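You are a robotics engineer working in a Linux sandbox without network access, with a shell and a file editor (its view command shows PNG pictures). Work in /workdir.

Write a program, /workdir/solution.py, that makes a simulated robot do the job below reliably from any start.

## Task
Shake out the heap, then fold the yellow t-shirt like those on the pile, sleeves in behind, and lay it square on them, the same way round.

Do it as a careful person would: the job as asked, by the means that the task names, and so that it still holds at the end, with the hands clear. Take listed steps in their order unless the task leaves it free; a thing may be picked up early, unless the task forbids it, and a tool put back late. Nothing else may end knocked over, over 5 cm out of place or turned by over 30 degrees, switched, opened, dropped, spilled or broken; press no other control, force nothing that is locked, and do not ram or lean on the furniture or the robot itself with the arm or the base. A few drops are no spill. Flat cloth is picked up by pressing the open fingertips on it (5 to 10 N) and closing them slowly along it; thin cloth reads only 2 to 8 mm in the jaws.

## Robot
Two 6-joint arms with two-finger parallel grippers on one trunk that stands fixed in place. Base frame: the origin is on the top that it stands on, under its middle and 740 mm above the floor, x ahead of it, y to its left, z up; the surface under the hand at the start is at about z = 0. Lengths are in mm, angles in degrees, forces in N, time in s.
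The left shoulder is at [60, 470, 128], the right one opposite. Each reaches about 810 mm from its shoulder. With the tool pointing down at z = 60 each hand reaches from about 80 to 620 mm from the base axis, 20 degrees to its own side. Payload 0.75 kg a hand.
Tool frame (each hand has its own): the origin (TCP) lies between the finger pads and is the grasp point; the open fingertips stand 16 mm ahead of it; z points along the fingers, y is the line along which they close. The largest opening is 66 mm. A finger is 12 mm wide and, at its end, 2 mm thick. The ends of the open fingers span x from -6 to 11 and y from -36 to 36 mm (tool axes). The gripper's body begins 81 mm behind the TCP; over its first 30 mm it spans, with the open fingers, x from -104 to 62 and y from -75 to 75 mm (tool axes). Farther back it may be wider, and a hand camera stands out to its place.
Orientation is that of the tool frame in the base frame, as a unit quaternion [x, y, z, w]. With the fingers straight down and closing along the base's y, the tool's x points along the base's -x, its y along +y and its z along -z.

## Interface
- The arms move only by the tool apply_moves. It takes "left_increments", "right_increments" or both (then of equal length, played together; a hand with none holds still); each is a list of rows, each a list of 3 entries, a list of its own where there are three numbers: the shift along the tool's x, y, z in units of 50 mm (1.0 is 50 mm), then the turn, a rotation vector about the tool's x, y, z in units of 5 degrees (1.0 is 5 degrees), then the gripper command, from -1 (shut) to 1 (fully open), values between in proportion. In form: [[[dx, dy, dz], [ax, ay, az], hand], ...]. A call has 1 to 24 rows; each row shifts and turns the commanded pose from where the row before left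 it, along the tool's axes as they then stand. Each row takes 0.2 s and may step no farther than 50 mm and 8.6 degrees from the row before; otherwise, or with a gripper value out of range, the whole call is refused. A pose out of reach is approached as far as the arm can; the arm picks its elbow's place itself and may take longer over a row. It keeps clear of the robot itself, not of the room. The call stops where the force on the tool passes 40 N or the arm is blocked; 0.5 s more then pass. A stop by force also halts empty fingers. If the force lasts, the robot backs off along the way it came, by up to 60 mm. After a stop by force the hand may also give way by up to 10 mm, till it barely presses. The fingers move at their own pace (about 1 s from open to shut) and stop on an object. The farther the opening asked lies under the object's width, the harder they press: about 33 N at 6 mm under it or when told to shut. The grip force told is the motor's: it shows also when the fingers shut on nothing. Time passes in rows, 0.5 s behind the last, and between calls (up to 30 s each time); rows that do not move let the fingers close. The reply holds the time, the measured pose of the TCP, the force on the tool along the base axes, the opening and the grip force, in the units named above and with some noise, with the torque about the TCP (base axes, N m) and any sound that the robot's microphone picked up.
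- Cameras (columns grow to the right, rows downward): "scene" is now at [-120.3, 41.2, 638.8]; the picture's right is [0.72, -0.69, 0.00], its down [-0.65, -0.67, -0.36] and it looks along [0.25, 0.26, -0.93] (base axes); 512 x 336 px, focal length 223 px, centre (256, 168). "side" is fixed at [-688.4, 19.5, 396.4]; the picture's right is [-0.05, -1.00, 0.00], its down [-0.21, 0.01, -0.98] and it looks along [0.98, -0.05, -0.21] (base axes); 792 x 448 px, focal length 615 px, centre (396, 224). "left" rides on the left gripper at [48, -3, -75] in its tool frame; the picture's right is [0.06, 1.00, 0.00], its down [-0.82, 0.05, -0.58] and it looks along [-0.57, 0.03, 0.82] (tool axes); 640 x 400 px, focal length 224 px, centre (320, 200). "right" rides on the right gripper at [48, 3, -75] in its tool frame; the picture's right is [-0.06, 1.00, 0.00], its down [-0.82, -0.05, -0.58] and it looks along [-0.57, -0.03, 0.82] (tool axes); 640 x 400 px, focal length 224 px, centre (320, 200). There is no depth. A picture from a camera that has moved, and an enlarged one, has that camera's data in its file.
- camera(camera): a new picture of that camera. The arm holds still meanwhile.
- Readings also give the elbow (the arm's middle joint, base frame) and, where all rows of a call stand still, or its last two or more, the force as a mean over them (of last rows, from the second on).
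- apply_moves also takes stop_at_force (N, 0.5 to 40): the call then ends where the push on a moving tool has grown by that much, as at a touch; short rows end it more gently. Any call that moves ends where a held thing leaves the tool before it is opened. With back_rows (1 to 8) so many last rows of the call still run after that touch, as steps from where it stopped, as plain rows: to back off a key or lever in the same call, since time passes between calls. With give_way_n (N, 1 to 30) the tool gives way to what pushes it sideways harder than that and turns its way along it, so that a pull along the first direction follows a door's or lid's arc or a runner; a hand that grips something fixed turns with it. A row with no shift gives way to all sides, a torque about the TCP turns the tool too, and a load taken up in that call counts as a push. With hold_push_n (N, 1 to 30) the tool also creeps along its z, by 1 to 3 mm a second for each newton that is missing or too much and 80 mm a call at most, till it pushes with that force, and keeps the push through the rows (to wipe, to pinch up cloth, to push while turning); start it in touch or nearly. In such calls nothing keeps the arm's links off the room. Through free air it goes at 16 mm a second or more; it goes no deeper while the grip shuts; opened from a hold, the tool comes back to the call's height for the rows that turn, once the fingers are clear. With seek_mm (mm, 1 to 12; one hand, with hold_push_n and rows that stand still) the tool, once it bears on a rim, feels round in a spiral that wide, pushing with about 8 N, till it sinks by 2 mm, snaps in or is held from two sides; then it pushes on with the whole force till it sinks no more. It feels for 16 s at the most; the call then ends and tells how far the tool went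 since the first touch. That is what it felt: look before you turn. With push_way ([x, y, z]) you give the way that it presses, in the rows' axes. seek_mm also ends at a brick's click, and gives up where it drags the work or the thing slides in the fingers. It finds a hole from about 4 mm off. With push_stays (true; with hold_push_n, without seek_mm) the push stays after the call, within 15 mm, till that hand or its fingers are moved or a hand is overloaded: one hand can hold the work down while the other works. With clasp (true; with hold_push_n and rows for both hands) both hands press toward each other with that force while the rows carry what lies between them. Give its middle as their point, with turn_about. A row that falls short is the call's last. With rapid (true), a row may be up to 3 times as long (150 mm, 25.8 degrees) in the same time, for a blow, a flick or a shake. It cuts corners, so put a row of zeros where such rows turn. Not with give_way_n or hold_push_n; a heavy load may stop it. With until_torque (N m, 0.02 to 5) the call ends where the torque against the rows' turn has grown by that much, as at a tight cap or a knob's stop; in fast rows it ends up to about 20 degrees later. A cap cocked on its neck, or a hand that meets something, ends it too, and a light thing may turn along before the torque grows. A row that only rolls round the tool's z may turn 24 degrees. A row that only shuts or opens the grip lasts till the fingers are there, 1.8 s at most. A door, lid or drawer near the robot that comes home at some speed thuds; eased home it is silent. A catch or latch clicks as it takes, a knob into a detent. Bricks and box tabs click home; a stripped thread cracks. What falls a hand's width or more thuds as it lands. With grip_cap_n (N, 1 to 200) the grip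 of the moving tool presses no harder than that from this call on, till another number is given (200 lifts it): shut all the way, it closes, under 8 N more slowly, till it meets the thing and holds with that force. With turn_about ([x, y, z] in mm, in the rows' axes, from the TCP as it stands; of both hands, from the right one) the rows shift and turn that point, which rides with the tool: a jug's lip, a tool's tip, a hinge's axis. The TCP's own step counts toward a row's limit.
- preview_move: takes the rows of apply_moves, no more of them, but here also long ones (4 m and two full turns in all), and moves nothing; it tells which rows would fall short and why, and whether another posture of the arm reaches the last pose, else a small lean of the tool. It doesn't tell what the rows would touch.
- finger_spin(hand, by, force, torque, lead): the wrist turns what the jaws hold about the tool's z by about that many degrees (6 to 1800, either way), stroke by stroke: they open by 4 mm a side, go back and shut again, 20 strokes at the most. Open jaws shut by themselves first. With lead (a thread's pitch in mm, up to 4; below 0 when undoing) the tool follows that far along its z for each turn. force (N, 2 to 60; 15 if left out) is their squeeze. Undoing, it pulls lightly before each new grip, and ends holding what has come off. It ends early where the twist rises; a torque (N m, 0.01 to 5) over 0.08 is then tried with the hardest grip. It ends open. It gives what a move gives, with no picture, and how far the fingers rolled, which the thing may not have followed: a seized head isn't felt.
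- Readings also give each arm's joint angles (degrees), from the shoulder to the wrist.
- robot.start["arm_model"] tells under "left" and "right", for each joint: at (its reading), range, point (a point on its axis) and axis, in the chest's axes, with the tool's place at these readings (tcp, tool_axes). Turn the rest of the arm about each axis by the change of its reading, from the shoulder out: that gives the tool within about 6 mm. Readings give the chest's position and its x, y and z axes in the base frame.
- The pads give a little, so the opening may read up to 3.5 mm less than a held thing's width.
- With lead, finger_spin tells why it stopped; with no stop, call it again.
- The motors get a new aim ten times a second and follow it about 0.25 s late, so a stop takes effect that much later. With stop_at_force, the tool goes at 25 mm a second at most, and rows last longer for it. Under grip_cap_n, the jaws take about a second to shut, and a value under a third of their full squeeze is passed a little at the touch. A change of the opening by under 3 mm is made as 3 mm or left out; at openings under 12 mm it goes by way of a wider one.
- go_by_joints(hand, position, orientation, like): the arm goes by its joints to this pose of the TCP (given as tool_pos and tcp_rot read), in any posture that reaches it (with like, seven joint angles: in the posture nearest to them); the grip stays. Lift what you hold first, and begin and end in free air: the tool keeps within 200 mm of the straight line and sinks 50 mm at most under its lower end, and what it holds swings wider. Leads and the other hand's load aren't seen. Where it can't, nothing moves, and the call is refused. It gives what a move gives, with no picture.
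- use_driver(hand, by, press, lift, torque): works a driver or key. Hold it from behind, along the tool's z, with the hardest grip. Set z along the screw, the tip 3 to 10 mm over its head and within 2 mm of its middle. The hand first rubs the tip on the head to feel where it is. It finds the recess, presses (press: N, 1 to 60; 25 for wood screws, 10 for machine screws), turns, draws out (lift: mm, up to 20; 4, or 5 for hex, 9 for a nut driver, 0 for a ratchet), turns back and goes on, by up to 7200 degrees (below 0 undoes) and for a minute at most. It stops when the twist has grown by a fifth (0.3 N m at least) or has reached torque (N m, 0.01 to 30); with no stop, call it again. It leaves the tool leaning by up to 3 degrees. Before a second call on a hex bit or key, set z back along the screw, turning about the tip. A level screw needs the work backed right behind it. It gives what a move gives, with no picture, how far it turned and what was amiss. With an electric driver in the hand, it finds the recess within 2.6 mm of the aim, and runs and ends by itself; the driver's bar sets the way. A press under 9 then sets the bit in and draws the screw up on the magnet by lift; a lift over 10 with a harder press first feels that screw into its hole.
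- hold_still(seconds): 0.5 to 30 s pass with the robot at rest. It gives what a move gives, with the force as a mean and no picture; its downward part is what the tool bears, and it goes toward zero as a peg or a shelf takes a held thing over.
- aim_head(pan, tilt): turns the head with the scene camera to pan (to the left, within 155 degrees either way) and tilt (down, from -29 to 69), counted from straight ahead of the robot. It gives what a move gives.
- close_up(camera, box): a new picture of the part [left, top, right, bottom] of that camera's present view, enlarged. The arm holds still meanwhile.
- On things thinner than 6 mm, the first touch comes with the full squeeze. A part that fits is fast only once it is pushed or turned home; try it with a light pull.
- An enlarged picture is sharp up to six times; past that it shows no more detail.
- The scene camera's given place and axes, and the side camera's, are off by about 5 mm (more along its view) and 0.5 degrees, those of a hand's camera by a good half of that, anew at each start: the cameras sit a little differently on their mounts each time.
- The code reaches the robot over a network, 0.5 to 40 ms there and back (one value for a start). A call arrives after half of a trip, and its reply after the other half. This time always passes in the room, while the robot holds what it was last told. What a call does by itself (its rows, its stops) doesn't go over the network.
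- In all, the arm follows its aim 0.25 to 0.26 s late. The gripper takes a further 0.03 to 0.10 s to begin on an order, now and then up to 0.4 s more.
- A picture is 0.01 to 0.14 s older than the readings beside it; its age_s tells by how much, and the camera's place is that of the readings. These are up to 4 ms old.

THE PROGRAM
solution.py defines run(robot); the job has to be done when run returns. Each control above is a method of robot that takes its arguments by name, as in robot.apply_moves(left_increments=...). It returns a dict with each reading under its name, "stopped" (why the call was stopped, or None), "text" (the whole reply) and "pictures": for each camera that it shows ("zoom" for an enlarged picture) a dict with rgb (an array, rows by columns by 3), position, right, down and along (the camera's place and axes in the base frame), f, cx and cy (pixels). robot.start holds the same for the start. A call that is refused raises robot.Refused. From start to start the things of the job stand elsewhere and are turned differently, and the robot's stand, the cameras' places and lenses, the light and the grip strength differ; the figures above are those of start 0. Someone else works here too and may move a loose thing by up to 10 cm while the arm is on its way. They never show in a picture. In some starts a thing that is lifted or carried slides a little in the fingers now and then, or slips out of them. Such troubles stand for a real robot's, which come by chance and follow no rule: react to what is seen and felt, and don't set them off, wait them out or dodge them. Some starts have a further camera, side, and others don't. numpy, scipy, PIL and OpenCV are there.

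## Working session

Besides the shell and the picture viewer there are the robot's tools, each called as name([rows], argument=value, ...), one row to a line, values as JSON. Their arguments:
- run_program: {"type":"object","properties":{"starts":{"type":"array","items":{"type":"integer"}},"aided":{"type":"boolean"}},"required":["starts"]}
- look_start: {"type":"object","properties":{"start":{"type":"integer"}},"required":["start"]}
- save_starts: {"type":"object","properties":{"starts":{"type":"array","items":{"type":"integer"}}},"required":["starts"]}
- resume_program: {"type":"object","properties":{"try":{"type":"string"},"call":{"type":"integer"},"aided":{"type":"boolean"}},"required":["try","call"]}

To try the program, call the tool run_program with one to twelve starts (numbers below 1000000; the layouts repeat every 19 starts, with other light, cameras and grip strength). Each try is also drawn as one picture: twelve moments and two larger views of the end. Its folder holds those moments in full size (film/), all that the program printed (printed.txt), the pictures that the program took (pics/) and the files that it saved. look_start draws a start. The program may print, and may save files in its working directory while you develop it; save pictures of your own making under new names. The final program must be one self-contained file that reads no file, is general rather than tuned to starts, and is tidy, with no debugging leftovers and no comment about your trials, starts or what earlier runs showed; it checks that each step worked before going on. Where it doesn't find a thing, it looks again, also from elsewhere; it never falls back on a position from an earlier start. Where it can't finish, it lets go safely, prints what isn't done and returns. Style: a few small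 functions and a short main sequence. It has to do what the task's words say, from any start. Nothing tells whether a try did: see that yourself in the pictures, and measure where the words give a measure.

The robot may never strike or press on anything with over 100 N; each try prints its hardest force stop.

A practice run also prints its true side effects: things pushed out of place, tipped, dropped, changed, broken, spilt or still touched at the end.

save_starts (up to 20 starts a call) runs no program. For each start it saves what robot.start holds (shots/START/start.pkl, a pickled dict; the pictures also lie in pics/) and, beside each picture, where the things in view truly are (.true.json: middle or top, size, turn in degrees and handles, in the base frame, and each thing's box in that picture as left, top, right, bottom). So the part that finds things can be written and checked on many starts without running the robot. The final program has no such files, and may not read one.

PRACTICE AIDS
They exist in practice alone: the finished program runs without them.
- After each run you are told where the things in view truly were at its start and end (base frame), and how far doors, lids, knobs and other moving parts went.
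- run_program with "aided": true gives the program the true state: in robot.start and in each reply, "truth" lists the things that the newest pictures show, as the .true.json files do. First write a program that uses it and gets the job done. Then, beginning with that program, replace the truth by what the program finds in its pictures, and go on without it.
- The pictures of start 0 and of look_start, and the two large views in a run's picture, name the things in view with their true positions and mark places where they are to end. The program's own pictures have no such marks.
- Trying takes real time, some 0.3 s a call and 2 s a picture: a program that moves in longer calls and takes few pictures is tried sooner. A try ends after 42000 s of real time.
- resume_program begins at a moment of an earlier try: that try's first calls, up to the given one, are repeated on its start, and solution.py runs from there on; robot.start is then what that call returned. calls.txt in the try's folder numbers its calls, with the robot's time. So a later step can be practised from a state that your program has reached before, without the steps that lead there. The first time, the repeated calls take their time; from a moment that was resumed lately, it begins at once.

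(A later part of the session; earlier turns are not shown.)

View /workdir/v/scenes.png

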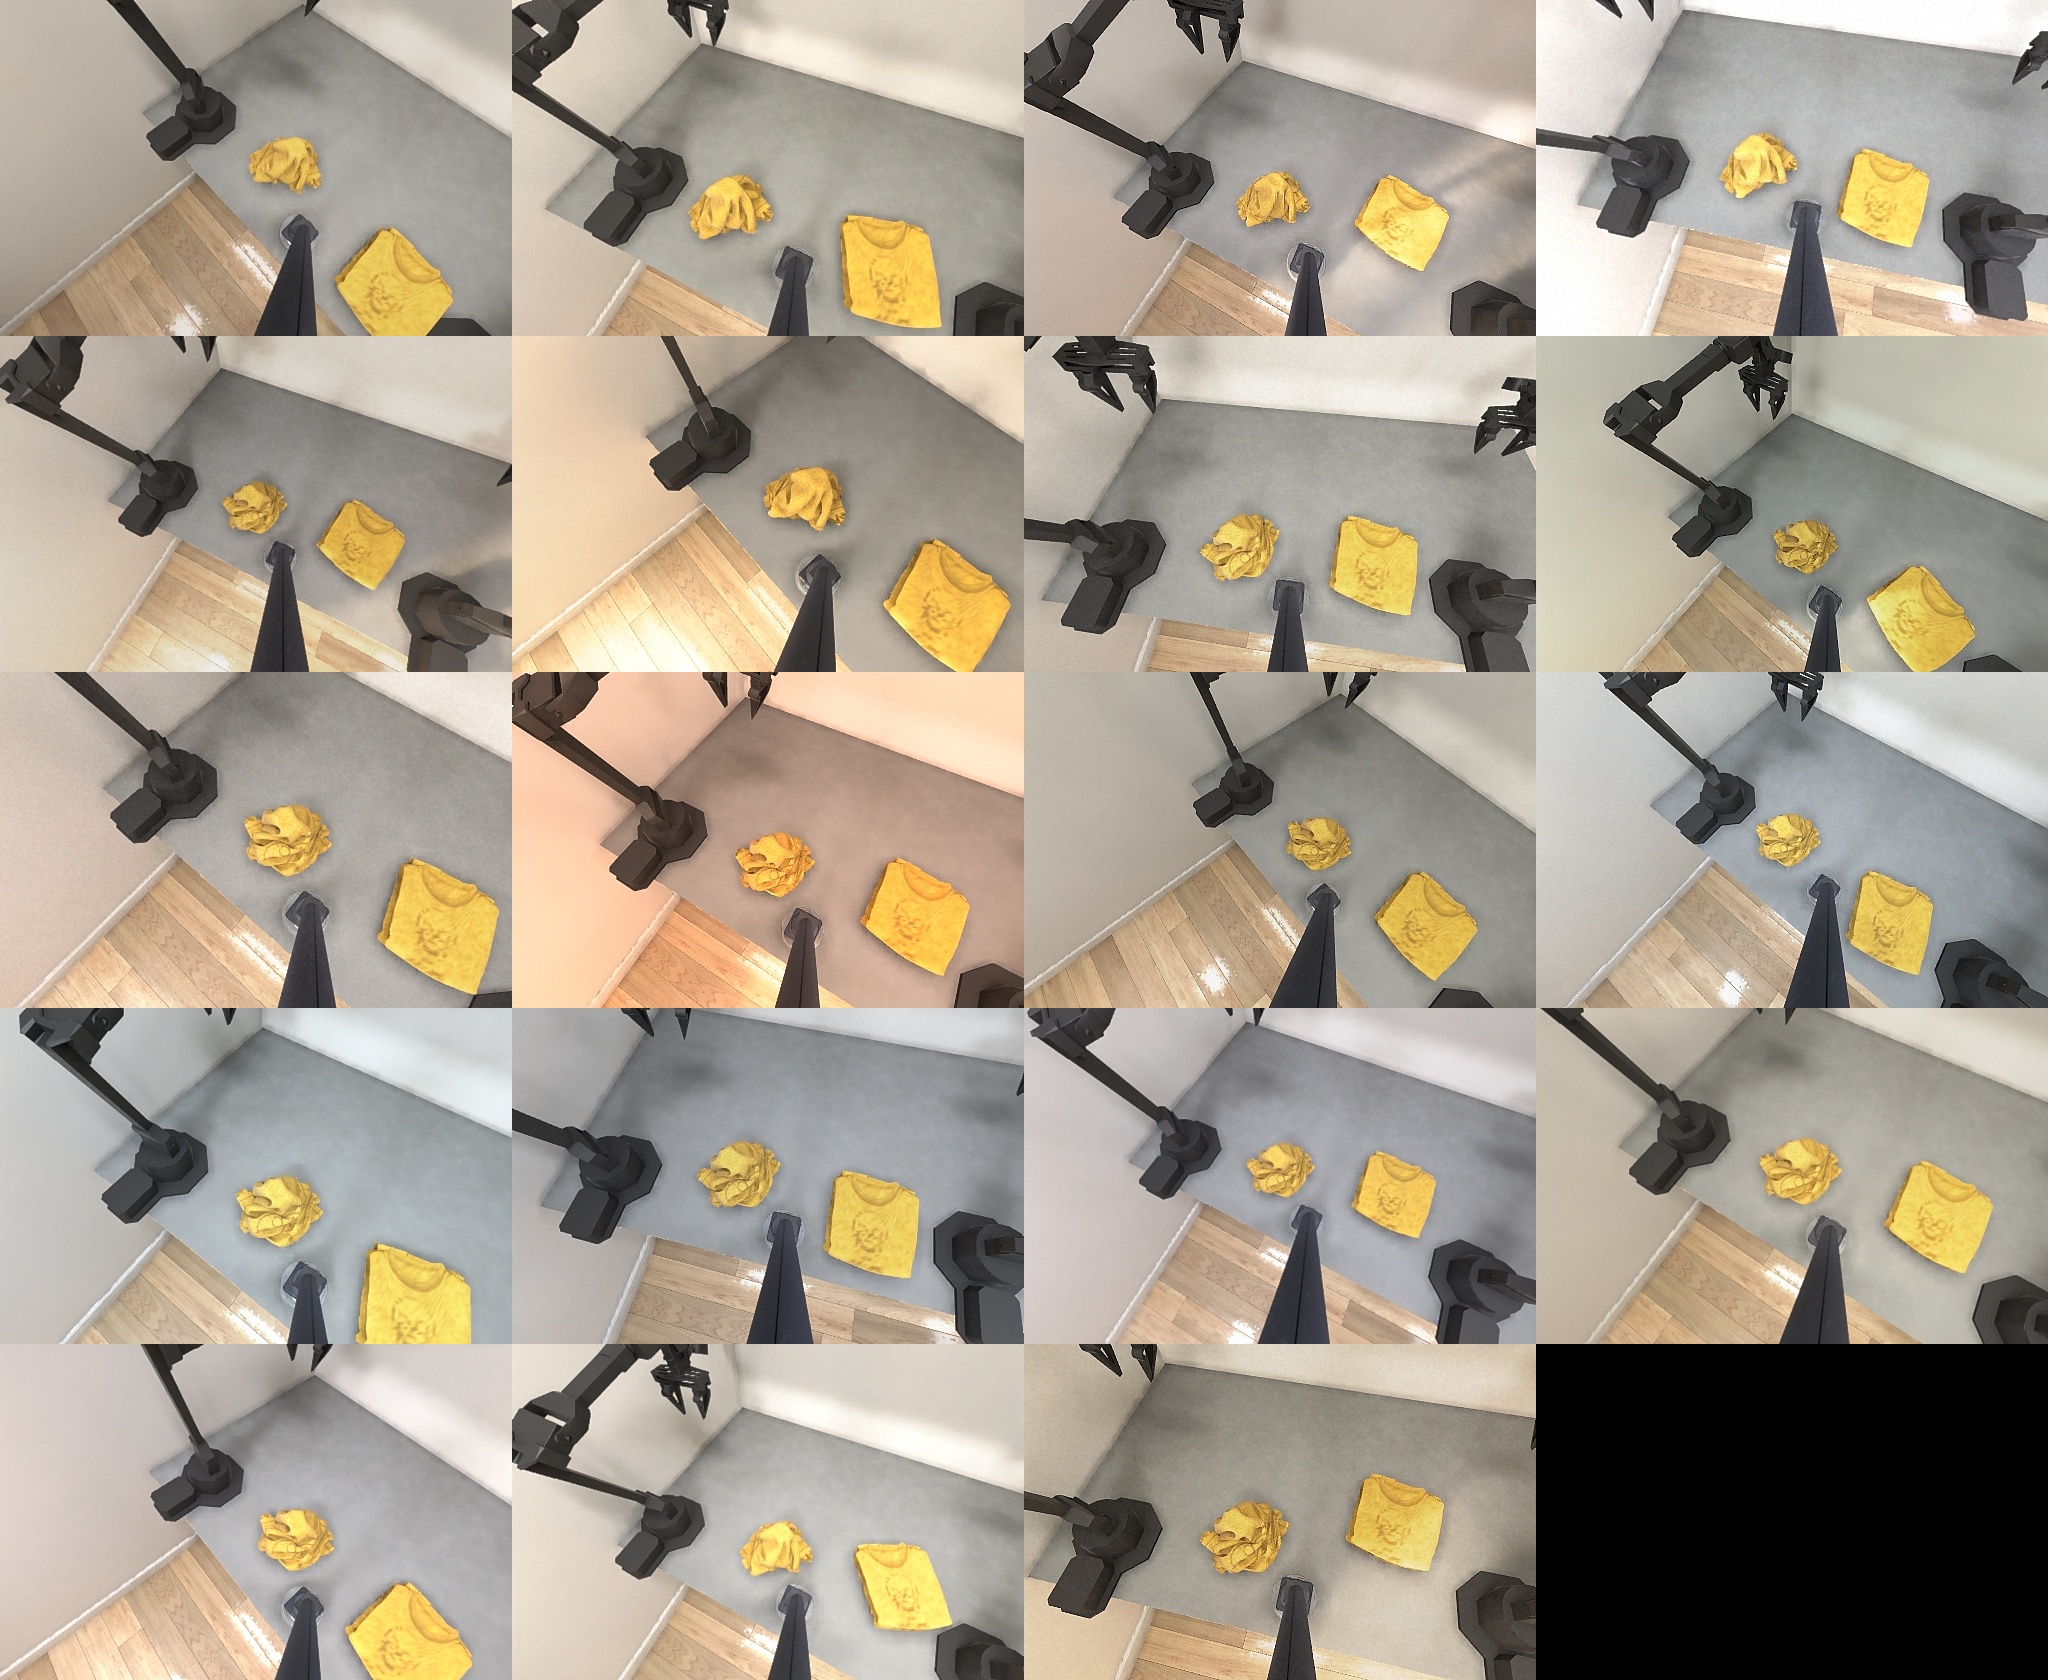

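View /workdir/v/sides.png

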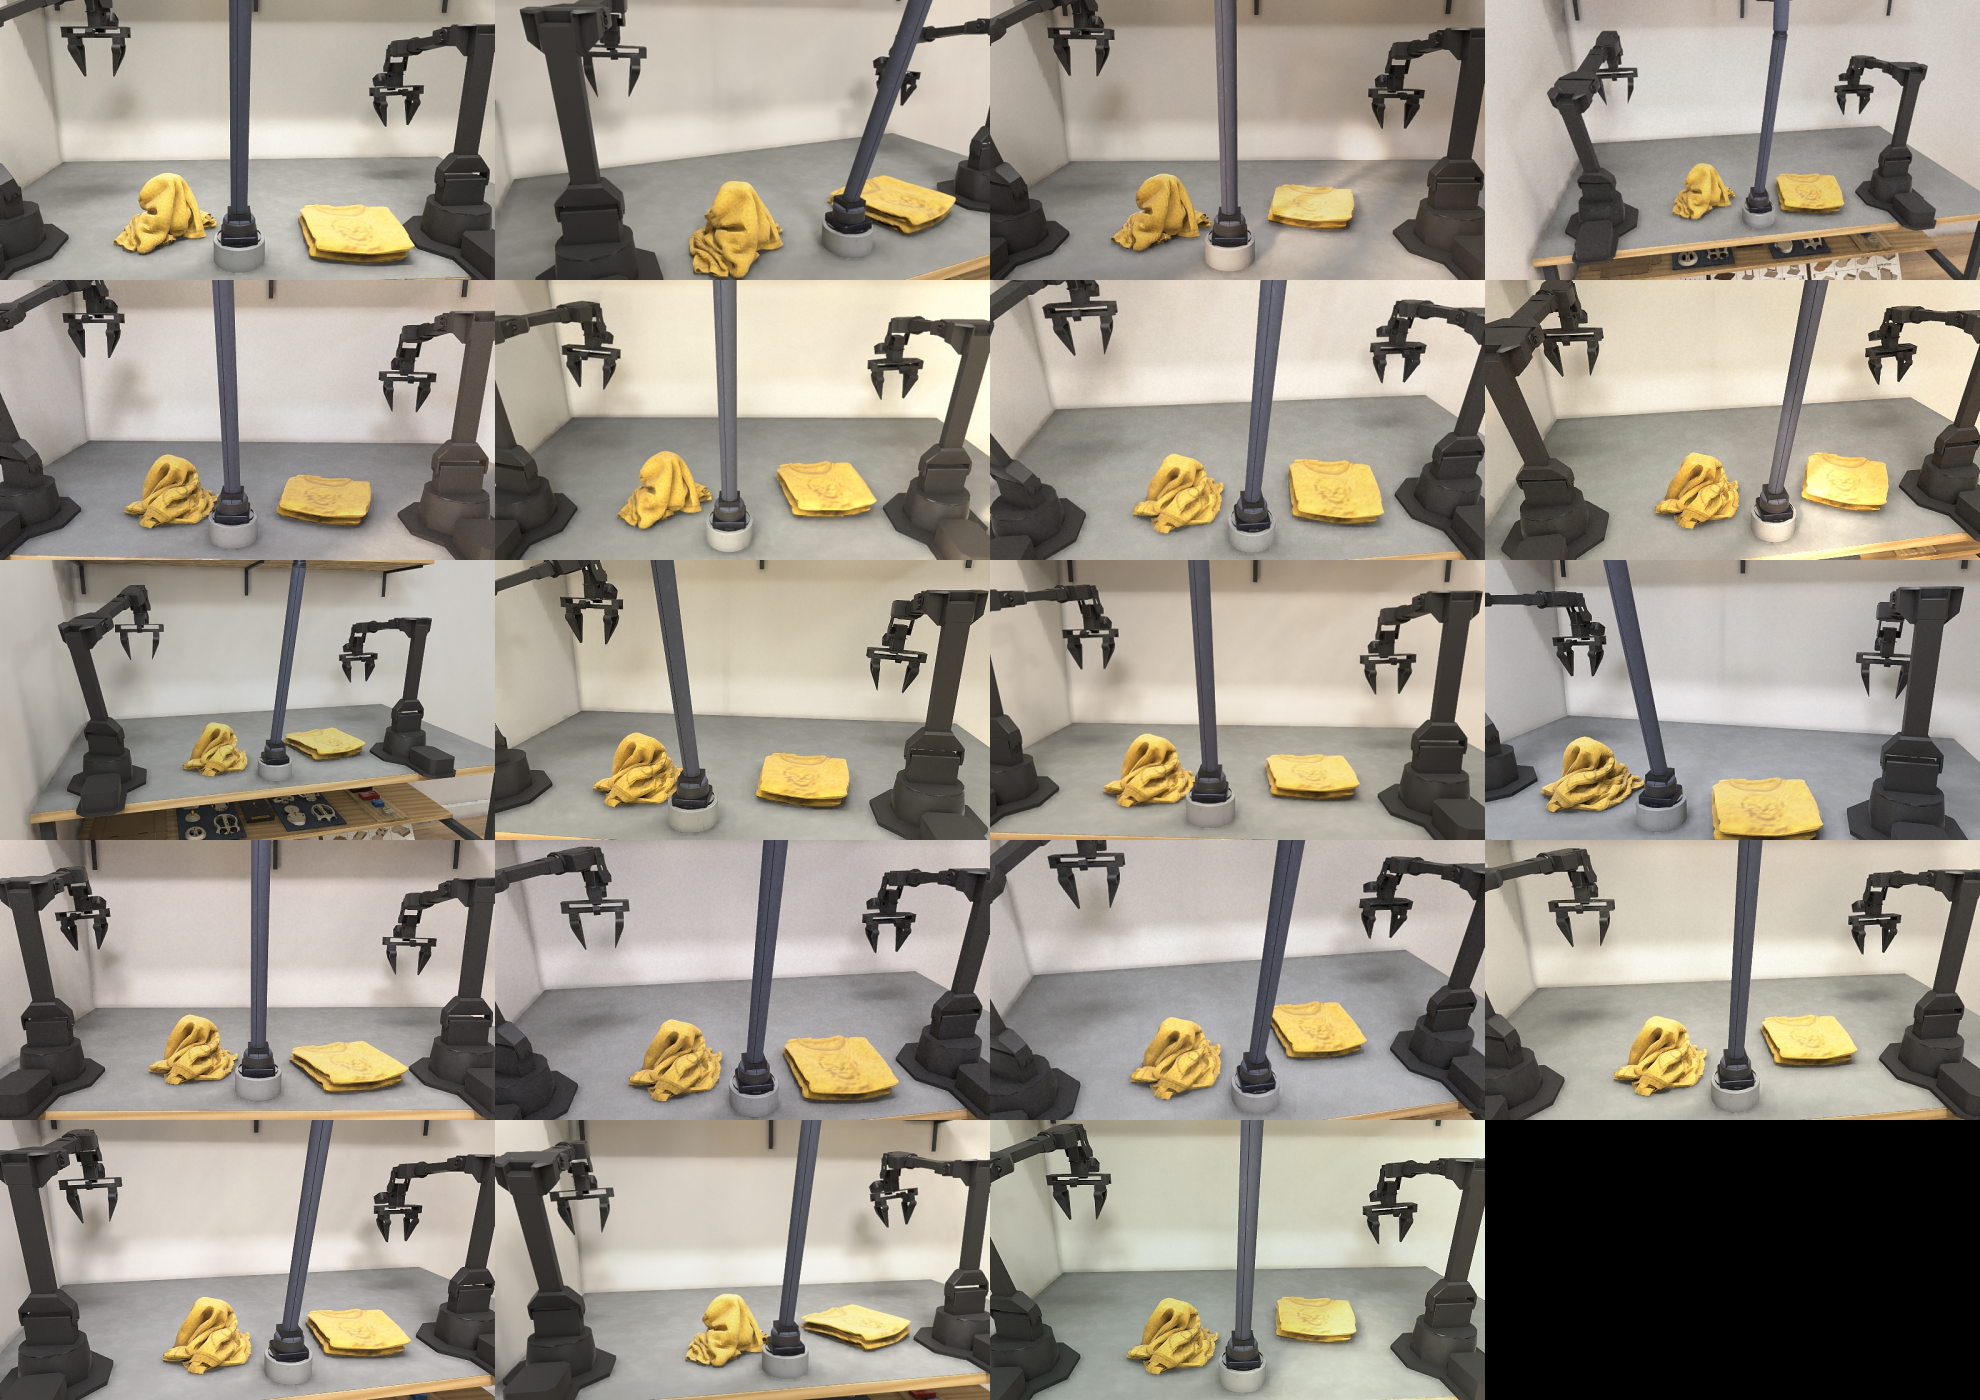

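```bash
cd /workdir; cat > solution.py <<'E'
import numpy as np, time, pickle
from scipy.spatial.transform import Rotation as Rot
def run(robot):
    print([a for a in dir(robot) if not a.startswith('_')])
    t=time.time()
    r=robot.aim_head(pan=0,tilt=60); print(r['text'], list(r['pictures']), time.time()-t)
    r=robot.camera(camera='scene'); print(r['text'], list(r['pictures']), time.time()-t)
    r=robot.close_up(camera='scene',box=[270,150,430,290]); print(r['text'], {k:(v if k!='rgb' else v.shape) for k,v in r['pictures']['zoom'].items()}, time.time()-t)
    r=robot.close_up(camera='scene',box=[150,140,260,240]); print({k:(v if k!='rgb' else v.shape) for k,v in r['pictures']['zoom'].items()}, time.time()-t)
    r=robot.close_up(camera='scene',box=[0,0,512,336]); print({k:(v if k!='rgb' else v.shape) for k,v in r['pictures']['zoom'].items()}, time.time()-t)
    r=robot.aim_head(pan=0,tilt=10)
    r=robot.camera(camera='scene')
    r=robot.aim_head(pan=-40,tilt=45)
    r=robot.camera(camera='scene')
    r=robot.aim_head(pan=0,tilt=50)
    r=robot.apply_moves(left_increments=[[[0.3,-0.3,0],[0,0,0],1]]*9); print(r['text'], list(r['pictures']), time.time()-t)
    print(r.keys())
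    r=robot.preview_move(left_increments=[[[0.0,-0.0,-1],[0,0,0],1]]*9); print(r['text'], r.keys(), time.time()-t)
E
```

```text
(no output)
```

run_program(starts=[0], aided=true)

```text
start 0: the program ran to its end; ended at 9 s after 12 calls; force stops 0; side effects: none; picture: runs/002_start0/film.png
truly, at the start (base frame, mm): yellow t-shirt middle [129.0, 162.0, 36.0], its own corners (two of the hem, then the upper outer ends) [[56.0, 166.0, 3.0], [141.0, 183.0, 20.0], [145.0, 61.0, 1.0], [75.0, 239.0, 1.0]], the middle of its top edge [221.0, 114.0, 3.0], 17% lying open; folded yellow t-shirt middle [76.0, -247.0, 31.0], turned -95.0 degrees; folded yellow t-shirt middle [85.0, -249.0, 10.0], turned -97.0 degrees
truly, at the end (base frame, mm): yellow t-shirt middle [129.0, 162.0, 36.0], its own corners (two of the hem, then the upper outer ends) [[56.0, 166.0, 3.0], [141.0, 183.0, 20.0], [145.0, 61.0, 1.0], [75.0, 239.0, 1.0]], the middle of its top edge [221.0, 114.0, 3.0], 17% lying open; folded yellow t-shirt middle [76.0, -247.0, 31.0], turned -95.0 degrees; folded yellow t-shirt middle [85.0, -249.0, 10.0], turned -97.0 degrees
ken ['scene'] 3.2630300521850586
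2.40 times; it has an f, cx and cy of its own {'position': array([-9.160e+01,  1.000e-01,  6.484e+02]), 'right': array([ 0.0011, -1.    ,  0.    ]), 'down': array([-0.8661, -0.001 , -0.4998]), 'along': array([ 4.998e-01,  6.000e-04, -8.661e-01]), 'f': 534.1, 'cx': 30.4, 'cy': 43.2, 'age_s': 0.086, 'rgb': (336, 512, 3)} 3.622424364089966
{'position': array([-9.160e+01,  1.000e-01,  6.484e+02]), 'right': array([ 0.0011, -1.    ,  0.    ]), 'down': array([-0.8661, -0.001 , -0.4998]), 'along': array([ 4.998e-01,  6.000e-04, -8.661e-01]), 'f': 747.8, 'cx': 427.4, 'cy': 94.1, 'age_s': 0.083, 'rgb': (336, 512, 3)} 3.99314284324646
{'position': array([-9.160e+01,  1.000e-01,  6.484e+02]), 'right': array([ 0.0011, -1.    ,  0.    ]), 'down': array([-0.8661, -0.001 , -0.4998]), 'along': array([ 4.998e-01,  6.000e-04, -8.661e-01]), 'f': 222.6, 'cx': 256.0, 'cy': 168.0, 'age_s': 0.08, 'rgb': (336, 512, 3)} 4.3366782665252686
time: 8.7
left_tool_pos: [127.0, 194.7, 356.9]
left_tcp_rot: [0.0, 1.0, 0.006, 0.0]
left_wrist_force: [-1.1, 8.4, -8.0]
left_wrist_torque: [0.16, 0.07, -0.01]
left_width: 66.0
left_grip_force: 0.1
left_joint angles: [76.5, -9.0, 0.0, 74.8, -0.2, 114.9, 76.4]
left_elbow: [63.1, 458.0, 434.1]
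right_tool_pos: [396.1, -469.6, 204.4]
right_tcp_rot: [0.001, 1.0, 0.001, -0.005]
right_wrist_force: [0.1, 0.6, 0.7]
right_wrist_torque: [-0.05, 0.14, -0.01]
right_width: 66.0
right_grip_force: 0.1
right_joint angles: [0.0, -3.8, 0.0, 99.1, 0.1, 85.4, 0.1]
right_elbow: [99.1, -470.0, 431.1]
left joints allow a turn about the tool's z of: [250.0, -90.0]
chest position: [-0.1, -0.1, 128.1]
chest axes: [[1.0, 0.0, 0.0], [0.0, 1.0, 0.0], [0.0, 0.0, 1.0]]
head pan, tilt: [-0.1, 50.1] [] 18.56553888320923
dict_keys(['stopped', 'text', 'time', 'left_tool_pos', 'left_tcp_rot', 'left_wrist_force', 'left_wrist_torque', 'left_width', 'left_grip_force', 'left_joint angles', 'left_elbow', 'right_tool_pos', 'right_tcp_rot', 'right_wrist_force', 'right_wrist_torque', 'right_width', 'right_grip_force', 'right_joint angles', 'right_elbow', "left joints allow a turn about the tool's z of", 'chest position', 'chest axes', 'head pan, tilt', 'truth', 'pictures'])
left hand would fall short: row 2, 3, 4, 5, 6, 7, 8, 9 (row 2: joint 5 at its end (1 is at the shoulder); short by 52.0 mm and 0.0 degrees; no clear posture reaches the last pose from here) dict_keys(['stopped', 'text', 'left hand would fall short', 'truth', 'pictures']) 18.777170181274414
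```

```bash
cd /workdir; ls -R runs/002_start0; cat runs/002_start0/calls.txt; head -c 1500 runs/002_start0/printed.txt; cat > g.py <<'E'
import cv2,numpy as np,sys,glob
def grid(ims,n):
    h=max(i.shape[0] for i in ims); w=max(i.shape[1] for i in ims)
    ims=[cv2.copyMakeBorder(i,0,h-i.shape[0],0,w-i.shape[1],cv2.BORDER_CONSTANT) for i in ims]
    while len(ims)%n: ims.append(np.zeros_like(ims[0]))
    return np.vstack([np.hstack(ims[i:i+n]) for i in range(0,len(ims),n)])
if __name__=='__main__':
    out,n,sc=sys.argv[1],int(sys.argv[2]),float(sys.argv[3])
    ims=[]
    for f in sys.argv[4:]:
        im=cv2.imread(f); im=cv2.resize(im,None,fx=sc,fy=sc,interpolation=cv2.INTER_AREA if sc<1 else cv2.INTER_CUBIC)
        p=f.split('/'); lab=(p[1] if len(p)>2 else '')+' '+p[-1][:-4]
        cv2.putText(im,lab,(3,13),0,0.45,(0,0,0),3);cv2.putText(im,lab,(3,13),0,0.45,(255,255,255),1); ims.append(im)
    cv2.imwrite(out,grid(ims,n))
E
python3 g.py v/a.png 3 1.3 $(ls runs/002_start0/pics/*.png | grep -v 000_)
```

```text
runs/002_start0:
calls.txt
film
film.png
pics
printed.txt
solution.py

runs/002_start0/film:
00_0s.png
01_0s.png
02_2s.png
03_2s.png
04_2s.png
05_3s.png
06_3s.png
07_5s.png
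08_5s.png
09_5s.png
10_9s.png
11_9s.png

runs/002_start0/pics:
000_left.json
000_left.png
000_right.json
000_right.png
000_scene.json
000_scene.png
000_side.json
000_side.png
002_scene.json
002_scene.png
003_zoom.json
003_zoom.png
004_zoom.json
004_zoom.png
005_zoom.json
005_zoom.png
007_scene.json
007_scene.png
009_scene.json
009_scene.png
1 1.6 s aim_head
2 1.6 s camera
3 1.7 s close_up
4 1.7 s close_up
5 1.7 s close_up
6 3.4 s aim_head
7 3.4 s camera
8 4.9 s aim_head
9 4.9 s camera
10 6.4 s aim_head
11 8.7 s apply_moves
12 8.8 s preview_move
['Refused', 'start']
time: 1.6
left_tool_pos: [262.4, 326.3, 357.5]
left_tcp_rot: [0.0, 1.0, 0.002, -0.003]
left_wrist_force: [1.5, 0.4, 0.5]
left_wrist_torque: [-0.02, 0.03, -0.01]
left_width: 66.0
left_grip_force: 0.0
left_joint angles: [35.4, -15.6, 0.0, 81.2, 0.0, 114.9, 35.4]
left_elbow: [41.0, 483.9, 433.2]
right_tool_pos: [395.9, -469.5, 204.6]
right_tcp_rot: [0.001, 1.0, 0.001, -0.005]
right_wrist_force: [0.8, 0.7, 0.9]
right_wrist_torque: [-0.06, 0.23, 0.01]
right_width: 66.0
right_grip_force: 0.1
right_joint angles: [0.0, -3.8, 0.0, 99.0, 0.1, 85.5, 0.1]
right_elbow: [99.1, -470.0, 431.1]
chest position: [-0.1, -0.1, 128.1]
chest axes: [[1.0, 0.0, 0.0], [0.0, 1.0, 0.0], [0.0, 0.0, 1.0]]
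head pan, tilt: [0.1, 60.0] [] 2.8450865745544434
taken ['scene'] 3.2630300521850586
2.40 times; it has an f, cx and cy of its own {'position': array([-9.160e+01,  1.000e-01,  6.484e+02]), 'right': array([ 0.0011, -1.    ,  0.    ]), 'down': array([-0.8661, -0.001 , -0.4998]), 'along': array([ 4.998e-01,  6.000e-04, -8.661e-01]), 'f': 534.1, 'cx': 30.4, 'cy': 43.2, 'age_s': 0.086, 'rgb': (336, 512, 3)} 3.622424364089966
{'position': array([-9.160e+01,  1.000e-01,  6.484e+02]), 'right': array([ 0.0011, -1.    ,  0.    ]), 'down': array([-0.8661, -0.001 , -0.4998]), 'along': array([ 4.998e-01,  6.000e-04, -8.661e-01]), 'f': 747.8, 'cx': 427.4, 'cy': 94.1, 'age_s': 0.083, 'rgb': (336, 512, 3)} 3.99314284324646
{'position': array([-9.160e+01,  1.000e-01,  6.484e+02]), 'right': array([ 0.
```

View /workdir/v/a.png

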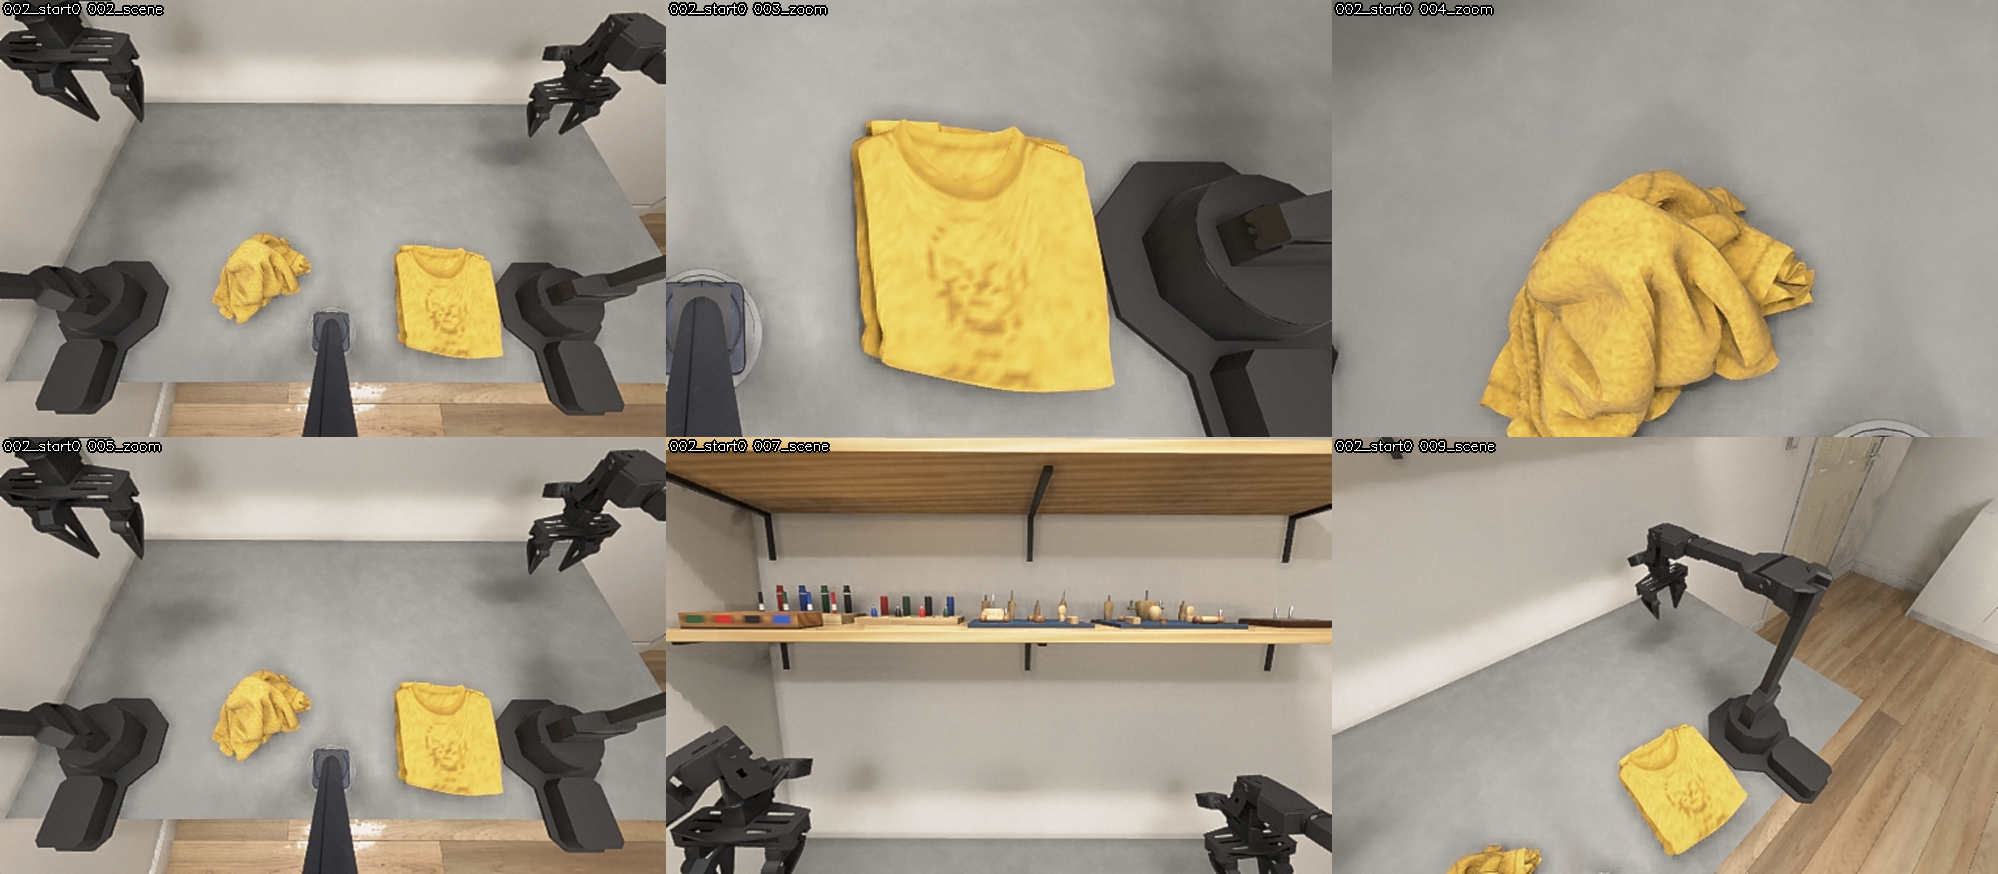

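View /workdir/runs/002_start0/film.png

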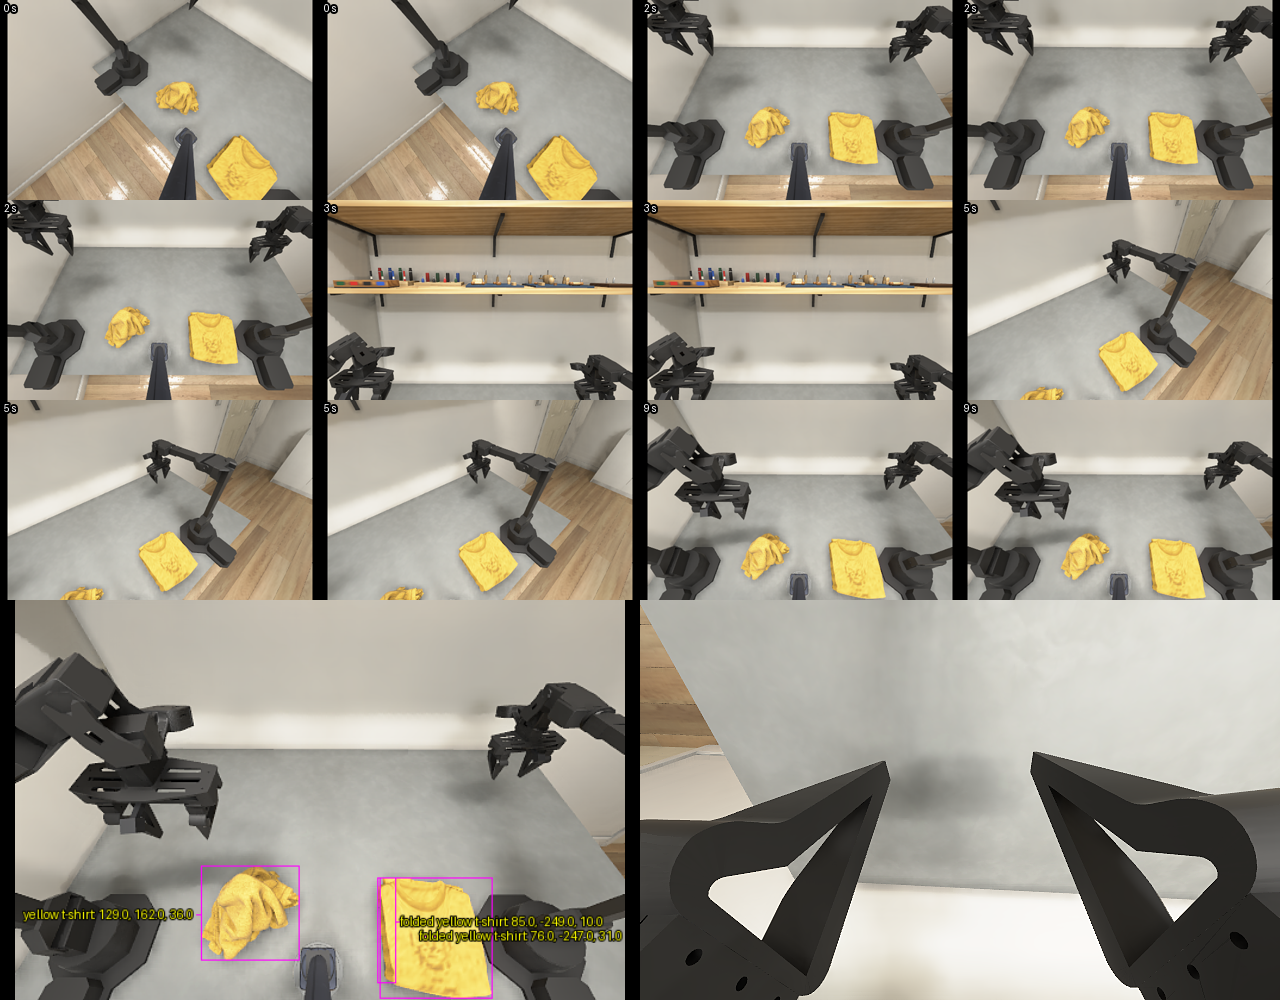

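```bash
cd /workdir; cat > cam.py <<'E'
import json,numpy as np,cv2
def load(p):
    p=p.replace('.png','').replace('.json','')
    c=json.load(open(p+'.json'))
    for k in ['position','right','down','along']: c[k]=np.array(c[k])
    c['rgb']=cv2.imread(p+'.png')[:,:,::-1].copy()
    return c
def ray(c,u,v): return c['along']+c['right']*(u-c['cx'])/c['f']+c['down']*(v-c['cy'])/c['f']
def hit(c,u,v,ax=2,val=0):
    d=ray(c,u,v); return c['position']+d*(val-c['position'][ax])/d[ax]
def proj(c,P):
    d=np.asarray(P,float)-c['position']; z=d@c['along']
    return np.stack([c['cx']+c['f']*(d@c['right'])/z,c['cy']+c['f']*(d@c['down'])/z],-1)
def top(c,z=0,s=2,x0=-200,x1=900,y0=-900,y1=900):
    X,Y=np.meshgrid(np.arange(x1,x0,-s),np.arange(y1,y0,-s),indexing='ij')
    uv=proj(c,np.stack([X,Y,np.full(X.shape,z)],-1)).astype(np.float32)
    return cv2.remap(c['rgb'],uv[...,0]-.5,uv[...,1]-.5,cv2.INTER_LINEAR)
E
python3 - <<'E'
from cam import *
from g import grid
c=load('runs/002_start0/pics/002_scene')
for u,v in [(143,102),(560,105),(3,381),(600,382),(330,310),(355,330)]: print(hit(c,u/1.3,v/1.3))
c=load('runs/002_start0/pics/007_scene'); print(c['position'])
W=hit(c,(1000-666)/1.3,(838-437)/1.3); print(W)
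for u,v in [(1028,670),(1028,643),(1030,514),(786,670),(1268,670)]: print(hit(c,(u-666)/1.3,(v-437)/1.3,0,W[0]))
for u,v in [(1000,629),(1000,643),(1000,452)]:
  for x in (400,450,500): print(x,hit(c,(u-666)/1.3,(v-437)/1.3,0,x))
ims=[]
for s in range(12):
    im=top(load(f'shots/{s}/pics/000_scene'),s=4)[:,:,::-1].copy()
    for x in range(-200,900,100): cv2.line(im,(0,(900-x)//4),(450,(900-x)//4),(0,0,255) if x%500==0 else (200,100,0),1)
    for y in range(-900,900,100): cv2.line(im,((900-y)//4,0),((900-y)//4,300),(0,0,255) if y%500==0 else (200,100,0),1)
    ims.append(im)
cv2.imwrite('v/a.png',grid(ims,4))
E
```

```text
[734.56386665 640.53118291   0.        ]
[ 721.16368358 -758.48111488    0.        ]
[-84.94113487 644.41995783   0.        ]
[ -85.24316193 -521.09838666    0.        ]
[51.2295402   6.40438798  0.        ]
[  9.97804925 -46.7466277    0.        ]
[-6.350e+01  1.000e-01  7.252e+02]
[733.45410378  -2.79132145   0.        ]
[733.45410378 -81.40387436 542.14620934]
[733.45410378 -80.05158039 618.93924227]
[733.45410378 -79.30533978 953.58361841]
[733.45410378 602.01645484 541.9735163 ]
[ 733.45410378 -757.90495315  542.31715397]
400 [400.          -1.3028577  685.98165289]
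450 [450.          -1.45419079 681.75097899]
500 [500.          -1.60552388 677.52030508]
400 [400.          -1.31931431 663.39324805]
450 [450.          -1.47242265 656.72585302]
500 [500.          -1.62553099 650.05845798]
400 [400.          -1.11643922 941.86042849]
450 [450.          -1.24766243 965.232643  ]
500 [500.          -1.37888565 988.60485751]
```

View /workdir/v/a.png

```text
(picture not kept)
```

```bash
cd /workdir; ls
cat runs/002_start0/printed.txt | tail -30 | cut -c1-300
```

```text
cam.py
g.py
pics
runs
shots
solution.py
start0
v
chest position: [-0.1, -0.1, 128.1]
chest axes: [[1.0, 0.0, 0.0], [0.0, 1.0, 0.0], [0.0, 0.0, 1.0]]
head pan, tilt: [0.1, 60.0] [] 2.8450865745544434
taken ['scene'] 3.2630300521850586
2.40 times; it has an f, cx and cy of its own {'position': array([-9.160e+01,  1.000e-01,  6.484e+02]), 'right': array([ 0.0011, -1.    ,  0.    ]), 'down': array([-0.8661, -0.001 , -0.4998]), 'along': array([ 4.998e-01,  6.000e-04, -8.661e-01]), 'f': 534.1, 'cx': 30.4, 'cy': 43.2, 'age_s': 0.086, '
{'position': array([-9.160e+01,  1.000e-01,  6.484e+02]), 'right': array([ 0.0011, -1.    ,  0.    ]), 'down': array([-0.8661, -0.001 , -0.4998]), 'along': array([ 4.998e-01,  6.000e-04, -8.661e-01]), 'f': 747.8, 'cx': 427.4, 'cy': 94.1, 'age_s': 0.083, 'rgb': (336, 512, 3)} 3.99314284324646
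{'position': array([-9.160e+01,  1.000e-01,  6.484e+02]), 'right': array([ 0.0011, -1.    ,  0.    ]), 'down': array([-0.8661, -0.001 , -0.4998]), 'along': array([ 4.998e-01,  6.000e-04, -8.661e-01]), 'f': 222.6, 'cx': 256.0, 'cy': 168.0, 'age_s': 0.08, 'rgb': (336, 512, 3)} 4.3366782665252686
time: 8.7
left_tool_pos: [127.0, 194.7, 356.9]
left_tcp_rot: [0.0, 1.0, 0.006, 0.0]
left_wrist_force: [-1.1, 8.4, -8.0]
left_wrist_torque: [0.16, 0.07, -0.01]
left_width: 66.0
left_grip_force: 0.1
left_joint angles: [76.5, -9.0, 0.0, 74.8, -0.2, 114.9, 76.4]
left_elbow: [63.1, 458.0, 434.1]
right_tool_pos: [396.1, -469.6, 204.4]
right_tcp_rot: [0.001, 1.0, 0.001, -0.005]
right_wrist_force: [0.1, 0.6, 0.7]
right_wrist_torque: [-0.05, 0.14, -0.01]
right_width: 66.0
right_grip_force: 0.1
right_joint angles: [0.0, -3.8, 0.0, 99.1, 0.1, 85.4, 0.1]
right_elbow: [99.1, -470.0, 431.1]
left joints allow a turn about the tool's z of: [250.0, -90.0]
chest position: [-0.1, -0.1, 128.1]
chest axes: [[1.0, 0.0, 0.0], [0.0, 1.0, 0.0], [0.0, 0.0, 1.0]]
head pan, tilt: [-0.1, 50.1] [] 18.56553888320923
dict_keys(['stopped', 'text', 'time', 'left_tool_pos', 'left_tcp_rot', 'left_wrist_force', 'left_wrist_torque', 'left_width', 'left_grip_force', 'left_joint angles', 'left_elbow', 'right_tool_pos', 'right_tcp_rot', 'right_wrist_force', 'right_wrist_torque', 'right_width', 'right_grip_force', 'right_
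left hand would fall short: row 2, 3, 4, 5, 6, 7, 8, 9 (row 2: joint 5 at its end (1 is at the shoulder); short by 52.0 mm and 0.0 degrees; no clear posture reaches the last pose from here) dict_keys(['stopped', 'text', 'left hand would fall short', 'truth', 'pictures']) 18.777170181274414
```

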